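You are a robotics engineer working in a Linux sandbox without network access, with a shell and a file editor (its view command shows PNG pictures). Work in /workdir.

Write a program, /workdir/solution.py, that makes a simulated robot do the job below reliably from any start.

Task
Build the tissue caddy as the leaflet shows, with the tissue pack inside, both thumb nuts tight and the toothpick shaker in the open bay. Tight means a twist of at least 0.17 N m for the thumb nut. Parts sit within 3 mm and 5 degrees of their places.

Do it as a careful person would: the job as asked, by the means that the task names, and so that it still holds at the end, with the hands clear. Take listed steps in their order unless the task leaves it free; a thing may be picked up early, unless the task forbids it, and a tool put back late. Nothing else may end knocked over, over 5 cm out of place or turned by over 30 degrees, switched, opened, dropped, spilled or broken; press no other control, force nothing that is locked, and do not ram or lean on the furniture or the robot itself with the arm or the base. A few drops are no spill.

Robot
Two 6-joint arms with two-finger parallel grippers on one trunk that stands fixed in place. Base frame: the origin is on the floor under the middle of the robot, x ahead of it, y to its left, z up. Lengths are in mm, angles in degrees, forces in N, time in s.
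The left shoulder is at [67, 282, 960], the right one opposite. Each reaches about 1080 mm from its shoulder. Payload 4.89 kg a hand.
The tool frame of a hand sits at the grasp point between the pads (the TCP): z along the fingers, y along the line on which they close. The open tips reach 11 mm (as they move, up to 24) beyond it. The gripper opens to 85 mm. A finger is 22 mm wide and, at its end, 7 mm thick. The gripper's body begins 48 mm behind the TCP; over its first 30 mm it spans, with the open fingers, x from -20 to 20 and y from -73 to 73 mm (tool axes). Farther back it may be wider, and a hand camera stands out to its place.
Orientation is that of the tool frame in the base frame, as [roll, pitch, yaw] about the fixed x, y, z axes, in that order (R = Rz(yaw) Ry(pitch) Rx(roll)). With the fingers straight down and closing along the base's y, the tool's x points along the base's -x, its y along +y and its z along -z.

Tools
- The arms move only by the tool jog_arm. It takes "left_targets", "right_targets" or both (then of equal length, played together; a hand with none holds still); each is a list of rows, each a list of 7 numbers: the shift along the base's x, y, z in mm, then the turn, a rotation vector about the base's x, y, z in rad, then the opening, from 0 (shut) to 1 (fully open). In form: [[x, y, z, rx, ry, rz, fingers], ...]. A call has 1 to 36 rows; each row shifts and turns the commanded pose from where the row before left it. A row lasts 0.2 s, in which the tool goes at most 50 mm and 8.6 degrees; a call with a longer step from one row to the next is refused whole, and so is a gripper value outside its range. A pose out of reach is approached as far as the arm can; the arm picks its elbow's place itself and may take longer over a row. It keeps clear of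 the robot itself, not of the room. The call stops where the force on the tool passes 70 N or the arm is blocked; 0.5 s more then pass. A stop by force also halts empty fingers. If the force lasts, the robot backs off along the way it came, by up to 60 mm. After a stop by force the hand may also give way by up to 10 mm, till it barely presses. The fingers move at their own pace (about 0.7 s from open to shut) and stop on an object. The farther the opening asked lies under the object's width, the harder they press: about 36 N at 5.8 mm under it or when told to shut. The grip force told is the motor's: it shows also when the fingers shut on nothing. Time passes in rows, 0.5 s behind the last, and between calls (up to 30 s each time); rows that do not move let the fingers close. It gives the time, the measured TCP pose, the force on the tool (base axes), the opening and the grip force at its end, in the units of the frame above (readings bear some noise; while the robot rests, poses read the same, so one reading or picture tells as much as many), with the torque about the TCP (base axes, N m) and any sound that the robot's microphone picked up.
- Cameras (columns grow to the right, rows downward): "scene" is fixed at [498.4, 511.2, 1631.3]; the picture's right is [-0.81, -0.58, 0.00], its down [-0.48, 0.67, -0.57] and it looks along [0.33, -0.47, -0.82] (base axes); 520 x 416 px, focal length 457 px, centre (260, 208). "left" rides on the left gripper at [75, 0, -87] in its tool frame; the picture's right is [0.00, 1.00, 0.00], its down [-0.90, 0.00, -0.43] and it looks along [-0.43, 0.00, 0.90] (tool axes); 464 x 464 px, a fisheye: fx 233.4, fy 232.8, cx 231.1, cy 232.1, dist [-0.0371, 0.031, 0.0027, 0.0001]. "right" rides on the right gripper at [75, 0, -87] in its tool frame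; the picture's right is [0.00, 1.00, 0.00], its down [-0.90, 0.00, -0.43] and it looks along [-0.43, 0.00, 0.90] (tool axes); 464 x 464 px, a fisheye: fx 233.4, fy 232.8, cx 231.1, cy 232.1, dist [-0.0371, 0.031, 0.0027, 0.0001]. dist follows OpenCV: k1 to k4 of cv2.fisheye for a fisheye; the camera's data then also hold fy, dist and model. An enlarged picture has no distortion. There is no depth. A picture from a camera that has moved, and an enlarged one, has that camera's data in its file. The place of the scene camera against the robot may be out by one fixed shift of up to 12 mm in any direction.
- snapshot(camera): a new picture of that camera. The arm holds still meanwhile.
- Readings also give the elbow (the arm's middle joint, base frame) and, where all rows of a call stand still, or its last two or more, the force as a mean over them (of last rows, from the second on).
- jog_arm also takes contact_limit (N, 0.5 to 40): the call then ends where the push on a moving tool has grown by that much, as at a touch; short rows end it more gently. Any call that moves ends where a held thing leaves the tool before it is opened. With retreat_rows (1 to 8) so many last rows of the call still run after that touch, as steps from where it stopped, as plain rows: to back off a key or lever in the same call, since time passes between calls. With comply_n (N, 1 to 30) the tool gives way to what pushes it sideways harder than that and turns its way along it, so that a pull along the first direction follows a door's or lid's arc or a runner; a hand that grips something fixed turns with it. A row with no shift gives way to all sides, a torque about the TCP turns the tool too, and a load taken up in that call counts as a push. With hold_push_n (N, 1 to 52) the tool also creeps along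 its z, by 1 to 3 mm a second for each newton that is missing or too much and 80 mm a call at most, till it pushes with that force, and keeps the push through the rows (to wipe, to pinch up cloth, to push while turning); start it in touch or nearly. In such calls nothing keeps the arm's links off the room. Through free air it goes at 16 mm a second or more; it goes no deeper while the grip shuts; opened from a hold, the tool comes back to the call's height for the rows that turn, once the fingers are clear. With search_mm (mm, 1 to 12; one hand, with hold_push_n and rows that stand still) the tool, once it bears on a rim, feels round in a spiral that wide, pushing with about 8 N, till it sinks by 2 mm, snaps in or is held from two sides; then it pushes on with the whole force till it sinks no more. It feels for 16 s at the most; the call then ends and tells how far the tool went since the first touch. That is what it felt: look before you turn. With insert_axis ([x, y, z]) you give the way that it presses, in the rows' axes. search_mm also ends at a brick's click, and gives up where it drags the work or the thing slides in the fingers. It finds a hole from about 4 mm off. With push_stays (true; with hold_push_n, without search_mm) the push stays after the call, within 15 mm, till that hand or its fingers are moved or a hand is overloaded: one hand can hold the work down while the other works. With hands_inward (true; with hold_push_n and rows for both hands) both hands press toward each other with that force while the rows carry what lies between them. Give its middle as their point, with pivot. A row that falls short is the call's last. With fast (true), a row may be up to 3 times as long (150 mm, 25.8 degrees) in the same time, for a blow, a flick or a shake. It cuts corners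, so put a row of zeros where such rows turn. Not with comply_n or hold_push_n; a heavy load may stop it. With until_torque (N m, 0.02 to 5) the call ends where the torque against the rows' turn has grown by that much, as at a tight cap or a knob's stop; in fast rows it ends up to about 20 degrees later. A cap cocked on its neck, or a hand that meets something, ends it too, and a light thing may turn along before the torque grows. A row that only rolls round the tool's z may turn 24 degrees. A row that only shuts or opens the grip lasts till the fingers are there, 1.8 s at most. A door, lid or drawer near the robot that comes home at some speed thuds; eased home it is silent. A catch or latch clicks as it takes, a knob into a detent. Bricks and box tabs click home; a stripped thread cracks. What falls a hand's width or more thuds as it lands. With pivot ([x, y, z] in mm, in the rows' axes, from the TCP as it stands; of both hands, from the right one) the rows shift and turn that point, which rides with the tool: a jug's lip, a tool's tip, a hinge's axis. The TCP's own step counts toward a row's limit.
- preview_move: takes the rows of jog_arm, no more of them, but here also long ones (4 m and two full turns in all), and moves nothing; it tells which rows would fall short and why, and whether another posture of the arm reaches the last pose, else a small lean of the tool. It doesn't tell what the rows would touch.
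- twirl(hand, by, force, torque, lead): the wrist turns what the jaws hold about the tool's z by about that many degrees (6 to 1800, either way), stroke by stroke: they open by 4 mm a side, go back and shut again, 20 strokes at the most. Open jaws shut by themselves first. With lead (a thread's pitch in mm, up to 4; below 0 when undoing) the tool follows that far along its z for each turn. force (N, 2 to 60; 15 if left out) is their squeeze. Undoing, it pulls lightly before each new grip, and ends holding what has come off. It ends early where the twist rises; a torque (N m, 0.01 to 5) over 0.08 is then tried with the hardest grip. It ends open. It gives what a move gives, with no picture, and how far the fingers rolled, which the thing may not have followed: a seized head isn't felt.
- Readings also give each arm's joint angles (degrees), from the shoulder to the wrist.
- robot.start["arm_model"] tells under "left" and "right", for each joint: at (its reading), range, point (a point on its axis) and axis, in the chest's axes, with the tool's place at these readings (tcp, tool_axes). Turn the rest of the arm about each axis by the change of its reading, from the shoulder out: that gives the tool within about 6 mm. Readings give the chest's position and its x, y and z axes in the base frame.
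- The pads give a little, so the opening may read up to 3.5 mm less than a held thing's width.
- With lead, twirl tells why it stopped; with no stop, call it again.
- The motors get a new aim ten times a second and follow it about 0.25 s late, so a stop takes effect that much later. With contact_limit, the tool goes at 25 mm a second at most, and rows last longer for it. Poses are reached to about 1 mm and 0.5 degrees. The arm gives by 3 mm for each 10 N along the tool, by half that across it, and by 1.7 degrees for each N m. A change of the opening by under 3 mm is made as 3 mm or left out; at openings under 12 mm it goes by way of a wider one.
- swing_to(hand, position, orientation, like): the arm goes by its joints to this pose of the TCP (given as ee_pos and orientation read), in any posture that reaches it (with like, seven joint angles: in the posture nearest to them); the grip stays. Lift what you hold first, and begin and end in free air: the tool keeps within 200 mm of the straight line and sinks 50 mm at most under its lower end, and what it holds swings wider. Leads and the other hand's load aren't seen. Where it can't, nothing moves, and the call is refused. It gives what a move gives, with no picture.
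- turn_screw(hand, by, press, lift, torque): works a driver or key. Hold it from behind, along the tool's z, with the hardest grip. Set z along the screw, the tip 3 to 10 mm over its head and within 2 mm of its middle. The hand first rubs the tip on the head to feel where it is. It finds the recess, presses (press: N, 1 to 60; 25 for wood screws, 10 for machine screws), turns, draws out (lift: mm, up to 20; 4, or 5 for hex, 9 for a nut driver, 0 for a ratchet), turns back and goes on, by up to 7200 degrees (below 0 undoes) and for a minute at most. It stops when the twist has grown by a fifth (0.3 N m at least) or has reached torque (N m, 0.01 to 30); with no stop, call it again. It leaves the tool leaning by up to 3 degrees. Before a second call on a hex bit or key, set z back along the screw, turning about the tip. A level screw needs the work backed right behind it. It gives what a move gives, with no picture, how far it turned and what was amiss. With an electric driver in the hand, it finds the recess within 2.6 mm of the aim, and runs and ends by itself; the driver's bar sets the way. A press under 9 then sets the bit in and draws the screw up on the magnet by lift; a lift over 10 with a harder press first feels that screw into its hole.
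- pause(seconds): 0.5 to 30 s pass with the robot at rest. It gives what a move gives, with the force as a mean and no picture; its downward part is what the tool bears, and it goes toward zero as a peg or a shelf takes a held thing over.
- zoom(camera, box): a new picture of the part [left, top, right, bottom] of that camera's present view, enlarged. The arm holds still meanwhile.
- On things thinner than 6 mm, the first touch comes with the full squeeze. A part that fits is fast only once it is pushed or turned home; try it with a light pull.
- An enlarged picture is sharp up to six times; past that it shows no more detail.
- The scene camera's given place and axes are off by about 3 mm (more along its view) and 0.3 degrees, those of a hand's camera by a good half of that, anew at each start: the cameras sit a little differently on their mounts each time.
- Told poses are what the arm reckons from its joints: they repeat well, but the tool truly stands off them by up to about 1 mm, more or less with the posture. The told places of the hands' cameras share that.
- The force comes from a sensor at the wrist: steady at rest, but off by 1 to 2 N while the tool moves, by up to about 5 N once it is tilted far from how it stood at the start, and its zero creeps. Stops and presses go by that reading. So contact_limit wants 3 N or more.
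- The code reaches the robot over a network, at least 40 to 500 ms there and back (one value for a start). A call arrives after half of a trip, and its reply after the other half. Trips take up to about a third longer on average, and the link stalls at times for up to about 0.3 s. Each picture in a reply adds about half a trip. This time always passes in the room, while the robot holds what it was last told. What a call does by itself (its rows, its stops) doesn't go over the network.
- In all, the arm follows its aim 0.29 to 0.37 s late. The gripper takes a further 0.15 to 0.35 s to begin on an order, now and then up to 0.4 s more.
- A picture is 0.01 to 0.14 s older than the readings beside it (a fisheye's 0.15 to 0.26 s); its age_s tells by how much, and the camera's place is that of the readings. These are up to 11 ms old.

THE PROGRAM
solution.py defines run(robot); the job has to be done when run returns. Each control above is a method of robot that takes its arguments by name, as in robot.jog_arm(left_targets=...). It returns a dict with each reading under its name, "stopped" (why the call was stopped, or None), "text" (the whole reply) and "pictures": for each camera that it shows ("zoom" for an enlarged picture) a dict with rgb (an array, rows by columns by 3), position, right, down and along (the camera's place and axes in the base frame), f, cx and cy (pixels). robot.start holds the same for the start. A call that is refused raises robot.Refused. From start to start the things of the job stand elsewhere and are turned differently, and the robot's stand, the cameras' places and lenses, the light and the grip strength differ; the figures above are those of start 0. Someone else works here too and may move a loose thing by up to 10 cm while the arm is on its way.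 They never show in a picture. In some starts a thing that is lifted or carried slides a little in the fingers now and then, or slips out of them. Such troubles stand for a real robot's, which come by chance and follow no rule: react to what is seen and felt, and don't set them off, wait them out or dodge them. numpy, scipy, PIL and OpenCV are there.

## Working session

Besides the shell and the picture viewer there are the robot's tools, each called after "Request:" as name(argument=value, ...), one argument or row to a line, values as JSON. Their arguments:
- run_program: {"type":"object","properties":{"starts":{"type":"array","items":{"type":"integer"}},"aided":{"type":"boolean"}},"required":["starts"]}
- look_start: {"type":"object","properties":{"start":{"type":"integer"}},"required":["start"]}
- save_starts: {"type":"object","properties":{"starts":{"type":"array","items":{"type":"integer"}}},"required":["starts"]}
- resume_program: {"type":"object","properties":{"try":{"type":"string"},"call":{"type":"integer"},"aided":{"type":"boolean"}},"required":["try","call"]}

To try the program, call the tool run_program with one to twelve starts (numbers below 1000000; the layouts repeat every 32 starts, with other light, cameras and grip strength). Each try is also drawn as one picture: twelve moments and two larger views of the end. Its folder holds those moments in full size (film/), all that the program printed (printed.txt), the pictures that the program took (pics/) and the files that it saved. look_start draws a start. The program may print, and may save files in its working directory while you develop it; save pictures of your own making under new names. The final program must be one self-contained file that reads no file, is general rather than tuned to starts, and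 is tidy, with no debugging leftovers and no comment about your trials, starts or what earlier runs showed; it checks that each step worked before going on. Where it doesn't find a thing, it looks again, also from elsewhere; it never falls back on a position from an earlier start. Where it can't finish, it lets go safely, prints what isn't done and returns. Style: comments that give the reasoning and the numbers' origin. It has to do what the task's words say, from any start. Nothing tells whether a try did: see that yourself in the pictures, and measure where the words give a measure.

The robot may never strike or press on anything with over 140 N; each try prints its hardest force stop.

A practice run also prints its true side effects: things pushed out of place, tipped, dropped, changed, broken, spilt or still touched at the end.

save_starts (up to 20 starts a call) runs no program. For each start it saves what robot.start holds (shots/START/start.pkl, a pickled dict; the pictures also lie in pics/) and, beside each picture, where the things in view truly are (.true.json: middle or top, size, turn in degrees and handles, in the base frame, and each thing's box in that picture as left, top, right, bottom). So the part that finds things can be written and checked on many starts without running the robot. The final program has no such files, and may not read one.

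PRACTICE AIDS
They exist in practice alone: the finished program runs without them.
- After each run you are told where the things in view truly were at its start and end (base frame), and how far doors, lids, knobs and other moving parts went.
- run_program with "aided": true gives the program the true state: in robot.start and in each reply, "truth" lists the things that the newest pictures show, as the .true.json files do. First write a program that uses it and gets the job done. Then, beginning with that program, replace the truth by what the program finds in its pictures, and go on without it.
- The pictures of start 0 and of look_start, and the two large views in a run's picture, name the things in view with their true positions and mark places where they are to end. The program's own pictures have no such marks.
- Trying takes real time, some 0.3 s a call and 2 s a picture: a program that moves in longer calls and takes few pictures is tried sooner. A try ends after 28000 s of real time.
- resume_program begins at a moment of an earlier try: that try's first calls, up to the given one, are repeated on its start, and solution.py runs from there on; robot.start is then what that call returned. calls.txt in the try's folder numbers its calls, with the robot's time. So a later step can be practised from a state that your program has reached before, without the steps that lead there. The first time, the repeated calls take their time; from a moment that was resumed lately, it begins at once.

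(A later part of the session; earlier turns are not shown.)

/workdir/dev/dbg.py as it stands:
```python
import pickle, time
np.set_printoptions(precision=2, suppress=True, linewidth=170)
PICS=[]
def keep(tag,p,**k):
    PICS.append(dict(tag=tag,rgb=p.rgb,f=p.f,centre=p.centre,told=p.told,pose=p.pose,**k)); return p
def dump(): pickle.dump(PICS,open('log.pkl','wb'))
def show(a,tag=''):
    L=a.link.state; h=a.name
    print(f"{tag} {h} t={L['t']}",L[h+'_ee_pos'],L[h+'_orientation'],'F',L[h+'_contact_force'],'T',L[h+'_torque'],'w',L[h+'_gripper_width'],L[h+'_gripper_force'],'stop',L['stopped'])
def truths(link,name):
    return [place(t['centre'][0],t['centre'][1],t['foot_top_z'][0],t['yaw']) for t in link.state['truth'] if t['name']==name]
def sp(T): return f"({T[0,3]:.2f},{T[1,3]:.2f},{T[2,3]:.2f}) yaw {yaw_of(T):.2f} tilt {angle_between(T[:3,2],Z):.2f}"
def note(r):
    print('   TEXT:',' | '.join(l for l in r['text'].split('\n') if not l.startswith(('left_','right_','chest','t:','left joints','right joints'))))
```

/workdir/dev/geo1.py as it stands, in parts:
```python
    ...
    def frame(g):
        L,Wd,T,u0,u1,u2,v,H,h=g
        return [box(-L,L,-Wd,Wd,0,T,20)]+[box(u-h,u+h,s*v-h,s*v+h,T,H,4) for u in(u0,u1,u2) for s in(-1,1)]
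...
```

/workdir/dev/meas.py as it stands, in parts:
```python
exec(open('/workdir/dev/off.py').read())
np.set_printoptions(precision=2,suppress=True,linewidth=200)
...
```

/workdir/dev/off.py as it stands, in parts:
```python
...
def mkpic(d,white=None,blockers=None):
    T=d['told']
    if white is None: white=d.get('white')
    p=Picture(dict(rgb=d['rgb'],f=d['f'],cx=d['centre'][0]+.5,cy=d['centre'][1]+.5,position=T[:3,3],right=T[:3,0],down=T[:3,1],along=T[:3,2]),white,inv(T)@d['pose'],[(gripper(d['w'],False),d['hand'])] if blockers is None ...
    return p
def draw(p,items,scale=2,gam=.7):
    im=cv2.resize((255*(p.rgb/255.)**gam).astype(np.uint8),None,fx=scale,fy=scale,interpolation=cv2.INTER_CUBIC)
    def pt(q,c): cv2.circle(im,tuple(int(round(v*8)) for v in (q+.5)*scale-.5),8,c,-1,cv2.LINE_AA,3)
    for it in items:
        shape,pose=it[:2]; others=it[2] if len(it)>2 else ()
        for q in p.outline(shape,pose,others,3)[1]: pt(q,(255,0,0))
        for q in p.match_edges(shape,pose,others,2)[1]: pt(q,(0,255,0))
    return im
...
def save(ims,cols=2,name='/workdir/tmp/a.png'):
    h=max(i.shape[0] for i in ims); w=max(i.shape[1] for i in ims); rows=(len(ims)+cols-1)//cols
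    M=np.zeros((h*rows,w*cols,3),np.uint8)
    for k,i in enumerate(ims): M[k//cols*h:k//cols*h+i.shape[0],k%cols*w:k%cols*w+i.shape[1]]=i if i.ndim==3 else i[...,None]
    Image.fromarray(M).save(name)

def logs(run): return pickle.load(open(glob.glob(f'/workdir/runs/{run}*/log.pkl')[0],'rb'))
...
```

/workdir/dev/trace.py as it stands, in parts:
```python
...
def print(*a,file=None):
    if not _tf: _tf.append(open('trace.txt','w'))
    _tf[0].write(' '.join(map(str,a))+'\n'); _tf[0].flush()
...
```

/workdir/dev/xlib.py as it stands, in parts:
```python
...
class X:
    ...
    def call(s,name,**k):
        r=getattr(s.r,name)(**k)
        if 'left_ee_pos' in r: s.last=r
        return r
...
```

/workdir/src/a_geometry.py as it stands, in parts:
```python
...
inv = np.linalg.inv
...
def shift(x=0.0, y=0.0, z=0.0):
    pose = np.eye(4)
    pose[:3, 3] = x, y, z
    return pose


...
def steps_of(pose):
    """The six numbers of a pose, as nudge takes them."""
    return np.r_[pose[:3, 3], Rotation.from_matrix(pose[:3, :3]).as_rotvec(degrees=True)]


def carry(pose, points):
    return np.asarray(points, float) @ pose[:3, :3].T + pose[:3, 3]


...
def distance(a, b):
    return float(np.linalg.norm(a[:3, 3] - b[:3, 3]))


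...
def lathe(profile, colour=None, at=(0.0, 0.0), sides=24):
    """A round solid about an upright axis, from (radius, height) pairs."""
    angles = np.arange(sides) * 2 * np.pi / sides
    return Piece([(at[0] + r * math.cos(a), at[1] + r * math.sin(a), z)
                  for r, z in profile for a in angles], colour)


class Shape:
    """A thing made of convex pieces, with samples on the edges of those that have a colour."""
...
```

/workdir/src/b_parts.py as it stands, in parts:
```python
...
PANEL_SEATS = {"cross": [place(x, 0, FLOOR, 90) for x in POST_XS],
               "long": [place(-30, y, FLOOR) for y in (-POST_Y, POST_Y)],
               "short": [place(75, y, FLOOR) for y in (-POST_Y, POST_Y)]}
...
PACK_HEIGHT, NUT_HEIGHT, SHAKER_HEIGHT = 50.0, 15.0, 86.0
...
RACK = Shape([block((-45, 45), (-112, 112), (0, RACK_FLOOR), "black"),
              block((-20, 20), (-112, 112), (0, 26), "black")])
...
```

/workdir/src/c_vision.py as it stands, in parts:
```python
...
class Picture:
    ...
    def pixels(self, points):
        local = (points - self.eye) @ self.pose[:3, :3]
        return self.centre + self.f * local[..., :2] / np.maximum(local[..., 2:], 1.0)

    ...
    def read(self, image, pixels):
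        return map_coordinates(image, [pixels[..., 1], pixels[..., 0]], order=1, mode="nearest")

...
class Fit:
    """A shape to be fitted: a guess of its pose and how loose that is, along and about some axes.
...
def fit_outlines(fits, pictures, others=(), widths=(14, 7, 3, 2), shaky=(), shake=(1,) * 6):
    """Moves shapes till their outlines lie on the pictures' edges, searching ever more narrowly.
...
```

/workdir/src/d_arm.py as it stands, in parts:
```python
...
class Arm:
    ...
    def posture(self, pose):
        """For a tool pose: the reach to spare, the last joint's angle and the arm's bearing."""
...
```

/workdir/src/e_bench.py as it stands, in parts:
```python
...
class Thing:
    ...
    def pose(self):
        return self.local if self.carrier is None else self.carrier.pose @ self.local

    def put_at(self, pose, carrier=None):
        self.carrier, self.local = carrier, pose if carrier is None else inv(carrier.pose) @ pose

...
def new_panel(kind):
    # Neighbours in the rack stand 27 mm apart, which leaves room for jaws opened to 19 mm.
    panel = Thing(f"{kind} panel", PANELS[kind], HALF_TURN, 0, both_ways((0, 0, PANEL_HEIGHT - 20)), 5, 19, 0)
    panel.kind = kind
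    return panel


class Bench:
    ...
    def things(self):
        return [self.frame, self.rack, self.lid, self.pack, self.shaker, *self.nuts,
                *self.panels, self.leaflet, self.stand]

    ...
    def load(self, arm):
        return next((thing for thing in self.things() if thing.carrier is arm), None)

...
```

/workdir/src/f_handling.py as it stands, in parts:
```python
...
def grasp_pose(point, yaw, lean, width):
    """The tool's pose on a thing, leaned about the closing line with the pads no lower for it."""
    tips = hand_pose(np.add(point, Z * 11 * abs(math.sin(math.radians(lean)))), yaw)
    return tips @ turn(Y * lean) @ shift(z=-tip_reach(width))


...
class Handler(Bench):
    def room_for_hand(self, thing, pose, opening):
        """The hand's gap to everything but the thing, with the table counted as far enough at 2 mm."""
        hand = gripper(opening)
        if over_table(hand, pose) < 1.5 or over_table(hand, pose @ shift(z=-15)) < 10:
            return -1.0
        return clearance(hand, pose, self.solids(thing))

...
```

View /workdir/tmp/a.png

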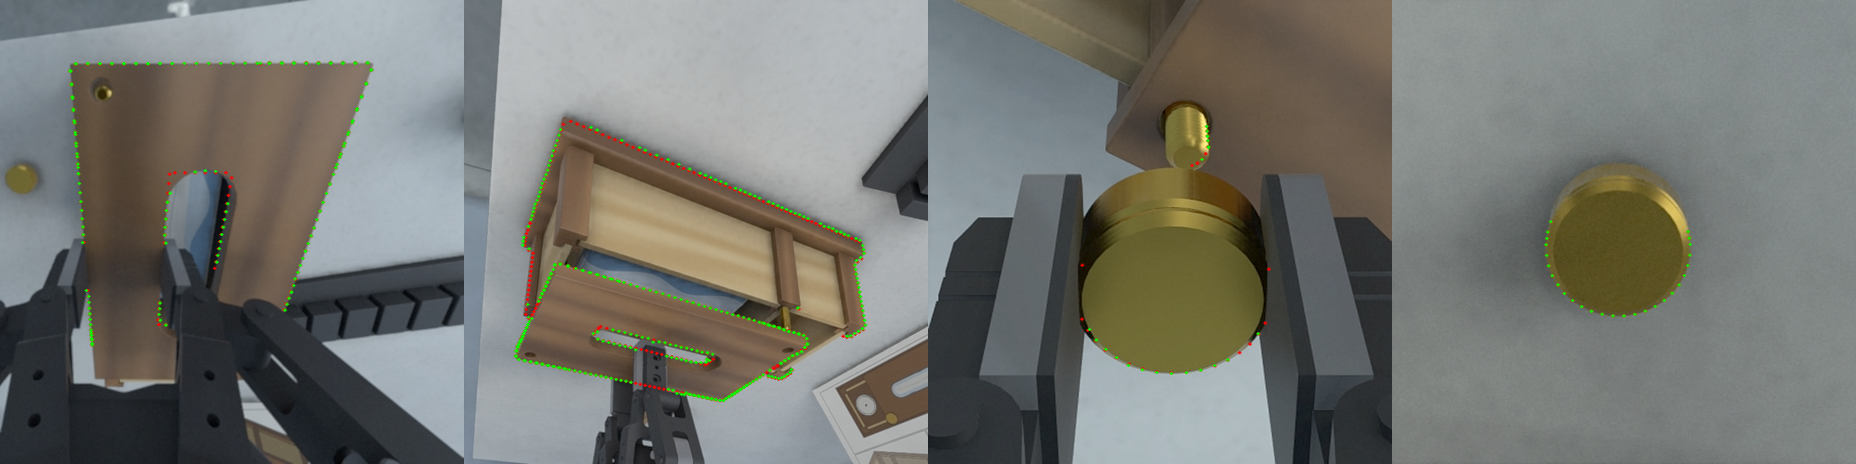

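```bash
cd /workdir && f(){ grep -v '^  File\|^    [a-zA-Z^~]\|^      *\^\|^     *~\|TOUCH' | cut -c1-165; }; echo 35; sed -n '/\] fit_lid/,$p' runs/020_start35/trace.txt | f | sed -n '4,13p'; grep -B3 -A5 '!! truth short' runs/020_start35/trace.txt | f;  echo 34; grep -B4 -A6 '!! truth tissue' runs/020_start34/trace.txt | f;  echo 38; grep -B4 -A3 '!! truth tissue' runs/020_start38/trace.txt | f; grep twirl runs/020_start38/trace.txt runs/020_start43/trace.txt | cut -c27-170
```

```text
35
      fit walnut194 p[45] 0.87 n206 d [-1.11 -2.01 -0.18  0.05 -0.01 -0.07] 
  [209 421s] opening 0.0 right [864.4, -272.6, 771.1] [179.9, -0.1, 92.1] F [0.6, 0.3, 1.1] T [-0.06, 0.01, 0.01] w 36.0 34.5
      fit walnut274 p[46, 47] 0.75 n106 d [ 2.98  0.16  0.15  0.   -0.    0.1 ] [ 1.39 -0.34 -2.49  0.01  0.04 -0.02]
      fit walnut194 p[46, 47] 0.90 n365 d [-0.68  0.78  0.03 -0.22 -0.   -0.15] 
   in hand [-0.64 32.37 19.24 -0.12 -0.06  0.08] frame (743.08,51.70,740.15) yaw -18.36 tilt 0.00
   [215 434s] settled [ 0.01 -0.09 -0.51 -0.12 -0.05 -0.18]
  [216 435s] lower right 27.0 -> 9.2 right [703.7, 31.0, 853.7] [-180.0, 0.0, 162.0] F [-0.8, 0.7, 1.5] T [0.01, 0.0, 0.05] w 36.0 34.6
  [217 437s] opening 46.0 right [703.7, 31.0, 853.7] [-180.0, 0.0, 162.0] F [0.3, 0.1, 0.9] T [-0.02, 0.04, 0.01] w 46.0 0.0
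[218 438s] fit_nut thumb nut 
[218 438s] grip thumb nut 
   grasp short panel   14.0 left [922.09 254.84 812.58] (-15.542778846752151, array([ 0.02,  0.01, -0.  ])) goal (823.73,65.66,756.18) yaw -18.56 tilt 0.03
      fit pine78 p[42] 0.84 n77 d [ 0.04  0.12  0.68  0.02  0.   -0.07] 
  [192 385s] opening 0.0 left [922.2, 254.8, 813.7] [179.9, 0.3, 164.5] F [-0.2, -0.5, 1.1] T [0.08, -0.03, 0.02] w 4.8 32.5
      !! truth short panel [825.  67. 861.] yaw -18.0 tilt 0 off [  0.96   1.28 -13.11] 0
      fit walnut274 p[43, 44] 0.64 n138 d [ 0.21 -0.08  0.08 -0.04  0.04  0.1 ] [-0.46 -0.9  -2.01  0.02 -0.   -0.03]
      fit pine78 p[43, 44] 0.85 n121 d [ 0.59  0.29 13.6  -0.07 -0.06 -0.  ] 
   in hand [ 1.01  0.39 79.74 -0.01  0.26  0.11] frame (740.10,51.54,740.08) yaw -18.46 tilt 0.05
   [200 398s] settled [-0.07 -0.14  0.16 -0.05  0.14 -0.15]
34
      fit blue131 p[25] 0.79 n79 d [ 3.41 -1.27 -0.57  0.02  0.03 -0.22] 
  [101 245s] opening 74.0 right [718.5, -330.9, 805.3] [-180.0, -0.1, 146.9] F [0.2, -0.2, 1.1] T [0.0, -0.02, -0.01] w 74.1 0.5
   grasp tissue pack   66.0 right [ 717.89 -331.07  780.5 ] (-33.05400893453588, array([ 0.02,  0.03, -0.  ])) goal (709.37,18.73,755.39) yaw 174.18 tilt 0.02
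      !! truth tissue pack [ 681. -278.  765.] yaw 148.0 tilt 0 off [-36.89  53.06   0.57] 1
      fit blue131 p[26] 0.00 n0 d [0. 0. 0. 0. 0. 0.] 
[104 249s] find_again tissue pack right
      locate blue131 p[27] []
      locate blue131 p[28, 29] ['682,-278,740,148 s0.46 0.97']
   grasp tissue pack   66.0 right [ 681.7  -278.02  780.92] (-32.12988736160905, array([ 0.01, -0.  ,  0.  ])) goal (709.37,18.73,755.39) yaw 174.18 tilt 0.02
      fit blue131 p[30] 0.85 n85 d [ 0.29 -0.03 -0.63  0.02  0.04 -0.02] 
38
      fit blue131 p[6] 0.66 n66 d [ 1.08  1.37 -2.3  -0.01  0.02 -0.21] 
  [22 42s] opening 74.0 left [738.7, -46.3, 804.8] [-180.0, 0.0, -122.4] F [0.5, -0.3, 0.4] T [0.05, 0.09, 0.02] w 74.5 0.3
   grasp tissue pack  left [737.95 -46.2  778.77] (57.5175731879841, array([-0.01,  0.02,  0.  ])) goal (718.85,260.00,740.00) yaw 57.52 tilt 0.02
      !! truth tissue pack [748.   4. 765.] yaw 58.0 tilt 0 off [10.05 50.2   2.3 ] 0
      fit blue131 p[7] 0.00 n0 d [0. 0. 0. 0. 0. 0.] 
[25 45s] find_again tissue pack left
      locate blue131 p[8] ['750,6,739,58 s0.48 0.92']
:    [265 612s] twirl >> fingers rolled: 1050.0 | strokes: 7
:  [265 612s] twirl right [776.4, 89.1, 860.3] [179.7, 0.2, 50.7] F [-0.3, -0.6, -0.7] T [0.1, -0.05, -0.02] w 34.8 0.1
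:    [266 674s] twirl >> fingers rolled: 900.0 | strokes: 6
:  [266 674s] twirl right [777.1, 90.2, 857.8] [-179.5, 0.4, 50.9] F [-0.2, 0.0, 0.4] T [-0.01, -0.04, 0.0] w 34.8 0.1
:    [267 723s] twirl >> fingers rolled: 387.0 | strokes: 5 | stopped: the twist at the wrist rose to the torque asked for
:  [267 723s] twirl right [777.0, 89.8, 857.9] [-179.6, -0.4, -174.1] F [-0.2, -0.9, -1.3] T [0.11, -0.05, -0.02] w 34.0 0.0
:    [285 818s] twirl >> fingers rolled: 1050.0 | strokes: 7
:  [285 818s] twirl left [788.5, -79.5, 859.1] [178.9, -0.4, 5.7] F [0.4, -0.4, 0.4] T [0.06, 0.06, 0.01] w 34.5 0.2
:    [286 881s] twirl >> fingers rolled: 900.0 | strokes: 6
:  [286 881s] twirl left [788.5, -79.6, 856.3] [179.1, -0.3, 5.8] F [0.0, -0.3, 0.5] T [0.04, 0.01, 0.02] w 34.8 0.2
:    [287 918s] twirl >> fingers rolled: 268.0 | strokes: 4 | stopped: it turns too hard, or the strokes slip, at about 0.22 N m
:  [287 918s] twirl left [788.8, -79.7, 855.8] [179.8, 0.8, 84.9] F [0.2, 0.0, 0.5] T [0.0, 0.05, 0.01] w 34.0 0.1
:    [236 516s] twirl >> fingers rolled: 1040.0 | strokes: 7
:  [236 516s] twirl left [775.0, 96.5, 858.4] [-179.8, 0.7, 17.9] F [-0.6, -0.4, 0.3] T [0.06, -0.09, 0.02] w 34.4 0.1
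:    [237 576s] twirl >> fingers rolled: 900.0 | strokes: 6
:  [237 576s] twirl left [774.8, 96.6, 856.1] [-179.2, 1.1, 17.5] F [-0.8, -0.1, 0.6] T [0.01, -0.12, 0.03] w 34.4 0.1
:    [238 614s] twirl >> fingers rolled: 259.0 | strokes: 4 | stopped: it turns too hard, or the strokes slip, at about 0.22 N m
:  [238 614s] twirl left [774.2, 96.2, 855.9] [-178.9, -0.6, 92.7] F [-0.8, 0.3, 0.8] T [-0.02, -0.13, 0.04] w 34.4 0.2
:    [264 681s] twirl >> fingers rolled: 140.0 | strokes: 2 | stopped: the grip shut on nothing
:  [264 681s] twirl right [790.0, -72.4, 858.9] [-179.9, -0.1, -132.1] F [-0.2, -0.7, -0.3] T [0.09, -0.05, 0.0] w 0.0 19.2
```

```bash
cd /workdir && cat > dev/rep.py <<'EOF'
exec(open('/workdir/dev/off.py').read())
np.set_printoptions(precision=2,suppress=True,linewidth=200)
def replies(run): return pickle.load(open(glob.glob(f'/workdir/runs/{run}*/replies.pkl')[0],'rb'))
class Fake:
    def __init__(s,start): s.start=start
def bench_at(run,k,cls=None):
    """bench as known at picture k"""
    R=replies(run); d=logs(run)[k]; b=(cls or Builder)(Fake(R[0][1])); b.link.state.update(R[d['call']][1]); nuts=list(b.nuts); b.rack.shape=RACK
    for n,T in d['things']:
        if n.endswith(' panel'): t=new_panel(n.split()[0]); b.panels.append(t)
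        elif n=='thumb nut': t=nuts.pop(0)
        else: t=next(t for t in b.things() if t.name==n)
        t.put_at(T)
    b.edge=592
    return b
EOF
cat > tmp/t.py <<'EOF'
exec(open('/workdir/dev/rep.py').read())
for r,c in (('020_start33',155),('020_start39',89),('020_start36',83)):
    R=replies(r); print(r,[(R[k][1]['left_ee_pos'][2],R[k][1]['left_gripper_width'],round(R[k][1]['t'],1)) for k in range(c-2,c+1)],R[c][1].get('sound'))
print([k for k in R[c][1]])
b=bench_at('020_start41',28); P=[p for p in b.panels if p.kind=='long'][0]; a=b.arms[0]
print(inv(b.frame.pose)@b.pack.pose, b.frame.pose[:3,3])
for seat in PANEL_SEATS['long']:
  for lean in (0,10,20,-10,-20):
    for yaw in (0,180):
        g=b.frame.pose@shift(z=10)@seat@grasp_pose(P.grips[0][0],yaw,lean,5); print(lean,yaw,np.array(a.posture(shift(z=70)@g)),round(b.room_for_hand(P,g,14),1),end=' | ')
    print()
EOF
python3 tmp/t.py; for s in 32 33 34 35 36 37 38 39 40 41 42 43; do echo $s $(grep 'opening 0.0' runs/020_start$s/trace.txt | awk '{print $4, $(NF-1), $NF}' | sort -u -k1,1 -k2,2n | tr '\n' ';'); done
```

```text
020_start33 [(814.2, 18.7, 318.4), (814.1, 4.8, 320.0), (838.2, 0.0, 321.6)] None
020_start39 [(809.7, 4.8, 182.3), (833.9, 4.8, 183.8), (917.9, 0.0, 185.2)] None
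020_start36 [(907.9, 4.9, 174.4), (823.7, 4.9, 179.9), (919.7, 0.0, 181.6)] None
['stopped', 'text', 't', 'left_ee_pos', 'left_orientation', 'left_contact_force', 'left_torque', 'left_gripper_width', 'left_gripper_force', 'left_joint angles', 'left_elbow', 'right_ee_pos', 'right_orientation', 'right_contact_force', 'right_torque', 'right_gripper_width', 'right_gripper_force', 'right_joint angles', 'right_elbow', "left joints allow a turn about the tool's z of", 'chest position', 'chest axes', 'stopped in row 6 (left hand)', 'truth', 'pictures']
[[ -1.     0.     0.   -29.78]
 [ -0.    -1.     0.     0.32]
 [  0.     0.     1.    18.17]
 [  0.     0.     0.     1.  ]] [778.08 -34.69 738.56]
0 0 [ 14.73 -84.66 -25.59] -0.6 | 0 180 [ 14.73  95.34 -25.59] -0.6 | 
10 0 [ 16.03 -81.55 -22.6 ] -0.6 | 10 180 [ 11.58  92.39 -28.58] -0.6 | 
20 0 [ 16.23 -78.1  -19.73] -0.6 | 20 180 [  7.66  89.43 -31.47] -0.6 | 
-10 0 [ 11.58 -87.61 -28.58] -0.6 | -10 180 [ 16.03  98.45 -22.6 ] -0.6 | 
-20 0 [  7.66 -90.57 -31.47] -0.6 | -20 180 [ 16.23 101.9  -19.73] -0.6 | 
0 0 [ 93.22 -84.13 -25.06] -0.6 | 0 180 [ 93.22  95.87 -25.06] -0.6 | 
10 0 [ 94.58 -80.7  -21.77] -0.5 | 10 180 [ 89.81  92.62 -28.35] -0.6 | 
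20 0 [ 94.69 -76.93 -18.62] -0.6 | 20 180 [ 85.53  89.37 -31.53] -0.6 | 
-10 0 [ 89.81 -87.38 -28.35] -0.6 | -10 180 [ 94.58  99.3  -21.77] -0.5 | 
-20 0 [ 85.53 -90.63 -31.53] -0.6 | -20 180 [ 94.69 103.07 -18.62] -0.6 | 
32 0.0 4.9 18.5;0.0 16.0 21.1;
33 0.0 4.8 19.5;0.0 16.1 22.0;
34 0.0 4.8 23.8;0.0 15.9 26.4;0.0 22.5 26.5;0.0 36.0 26.5;
35 0.0 4.8 32.3;0.0 16.0 35.3;0.0 22.4 34.8;0.0 22.8 35.0;0.0 36.0 34.5;
36 0.0 4.9 27.3;0.0 16.0 29.2;
37 0.0 4.9 30.2;0.0 15.9 32.3;
38 0.0 4.8 18.8;0.0 16.0 21.7;0.0 22.5 21.7;0.0 22.8 22.2;0.0 36.0 21.5;
39 0.0 4.8 19.3;0.0 16.0 21.8;
40 0.0 4.8 36.6;0.0 16.0 38.9;
41 0.0 4.8 41.0;0.0 16.0 44.4;
42 0.0 4.9 33.1;0.0 15.9 35.6;
43 0.0 4.8 21.1;0.0 15.9 23.7;0.0 22.8 23.3;0.0 36.0 23.7;
```

```bash
cd /workdir && cat > tmp/t.py <<'EOF'
exec(open('/workdir/dev/off.py').read())
np.set_printoptions(precision=2,suppress=True)
D=[]
for r in ('017','020_start38','020_start43'):
    for d in logs(r):
        if 21<d['w']<24.5 and any(n=='thumb nut' and distance(T,d['hand'])<35 for n,T in d['things']): D.append(d)
for rad in (10.2,10.3,10.4,10.5):
    S=Shape([lathe([(rad, 14.5), (rad, NUT_HEIGHT)], "brass", sides=40),lathe([(9, 3), (9, 14)], sides=16)]); o=[]
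    for d in D:
        p=mkpic(d); T=min([T for n,T in d['things'] if n=='thumb nut'],key=lambda T:distance(T,d['hand']))
        f=Fit(S,T,(5,1.5,5,.01,.01,.01),d['hand']); fit_outlines([f],[p],[],(24,12,5,2)); o.append(f"{(inv(d['hand'])@f.pose-inv(d['hand'])@T)[:3,3]} {f.share:.2f}")
    print(rad,*o)
EOF
python3 tmp/t.py
```

```text
10.2 [ 0.07  1.1  -1.45] 0.90 [ 0.1  -0.03 -0.91] 0.96 [ 0.54 -1.07 -1.51] 1.00 [ 0.97 -0.07 -0.94] 0.97 [ 1.25  0.12 -1.44] 1.00 [ 0.66 -0.47 -3.64] 0.90
10.3 [-0.72  1.07 -0.45] 0.89 [-0.65 -0.04  0.08] 1.00 [-0.19 -1.06 -0.53] 1.00 [ 0.23 -0.07  0.04] 0.97 [ 0.52  0.13 -0.48] 1.00 [-0.09 -0.45 -2.68] 0.90
10.4 [-1.43  1.06  0.46] 0.89 [-1.36 -0.05  1.  ] 1.00 [-0.95 -1.05  0.46] 0.93 [-0.51 -0.08  1.03] 0.97 [-0.21  0.13  0.48] 0.97 [-0.84 -0.44 -1.71] 0.90
10.5 [-2.15  1.05  1.38] 0.93 [-2.1  -0.07  1.97] 1.00 [-1.69 -1.05  1.45] 0.92 [-1.24 -0.09  2.02] 0.97 [-0.94  0.14  1.45] 0.97 [-1.63 -0.42 -0.7 ] 0.90
```

```bash
cd /workdir && cat >> tmp/t.py <<'EOF'
print()
for lo in (5,):
    S=Shape([lathe([(10.33, 14.5), (10.33, NUT_HEIGHT)], "brass", sides=40),lathe([(9, 3), (9, 14)], sides=16)]); ims=[]
    for d in D:
        p=mkpic(d); T=min([T for n,T in d['things'] if n=='thumb nut'],key=lambda T:distance(T,d['hand']))
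        f=Fit(S,T,(5,1.5,5,.01,lo,.01),d['hand']@shift(z=14)); fit_outlines([f],[p],[],(24,12,5,2)); print(steps_of(inv(f.axes)@f.pose@inv(f.local)),f.share,d['hand'][2,3],(inv(d['hand'])@T)[2,3])
        im=draw(p,[(S,f.pose)],1); c=(p.pixels(carry(f.pose,(0,0,10)))).astype(int); ims.append(im[max(0,c[1]-140):c[1]+140,max(0,c[0]-130):c[0]+130])
    save(ims,6)
R=pickle.load(open('runs/020_start43/replies.pkl','rb'))
for k in range(255,260):
    if R[k][0]=='zoom': print([t for t in R[k][1]['truth'] if t['name']=='thumb nut'],R[k][1]['right_ee_pos'])
EOF
python3 tmp/t.py | tail -8
```

```text
10.5 [-2.15  1.05  1.38] 0.93 [-2.1  -0.07  1.97] 1.00 [-1.69 -1.05  1.45] 0.92 [-1.24 -0.09  2.02] 0.97 [-0.94  0.14  1.45] 0.97 [-1.63 -0.42 -0.7 ] 0.90

[-0.71  1.08 -0.62 -0.    1.51  0.  ] 0.8888888888888888 872.0 27.31760325601465
[-0.82 -0.04  0.28  0.    0.24 -0.  ] 1.0 872.8 27.99502022104798
[-0.45 -1.06 -0.21 -0.   -0.01  0.  ] 0.9629629629629629 877.6 28.702217340351808
[ 0.01 -0.08  0.3  -0.    0.23 -0.  ] 0.9666666666666667 878.9 29.301257668451058
[ 0.29  0.13 -0.38  0.    1.34 -0.  ] 1.0 878.2 29.479072913100254
[-0.28 -0.45 -2.47 -0.    0.35  0.  ] 0.9333333333333333 878.1 29.361017276326265Traceback (most recent call last):
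  File "/workdir/tmp/t.py", line 23, in <module>
    if R[k][0]=='zoom': print([t for t in R[k][1]['truth'] if t['name']=='thumb nut'],R[k][1]['right_ee_pos'])
                                                                                      ~~~~~~~^^^^^^^^^^^^^^^^
KeyError: 'right_ee_pos'
```

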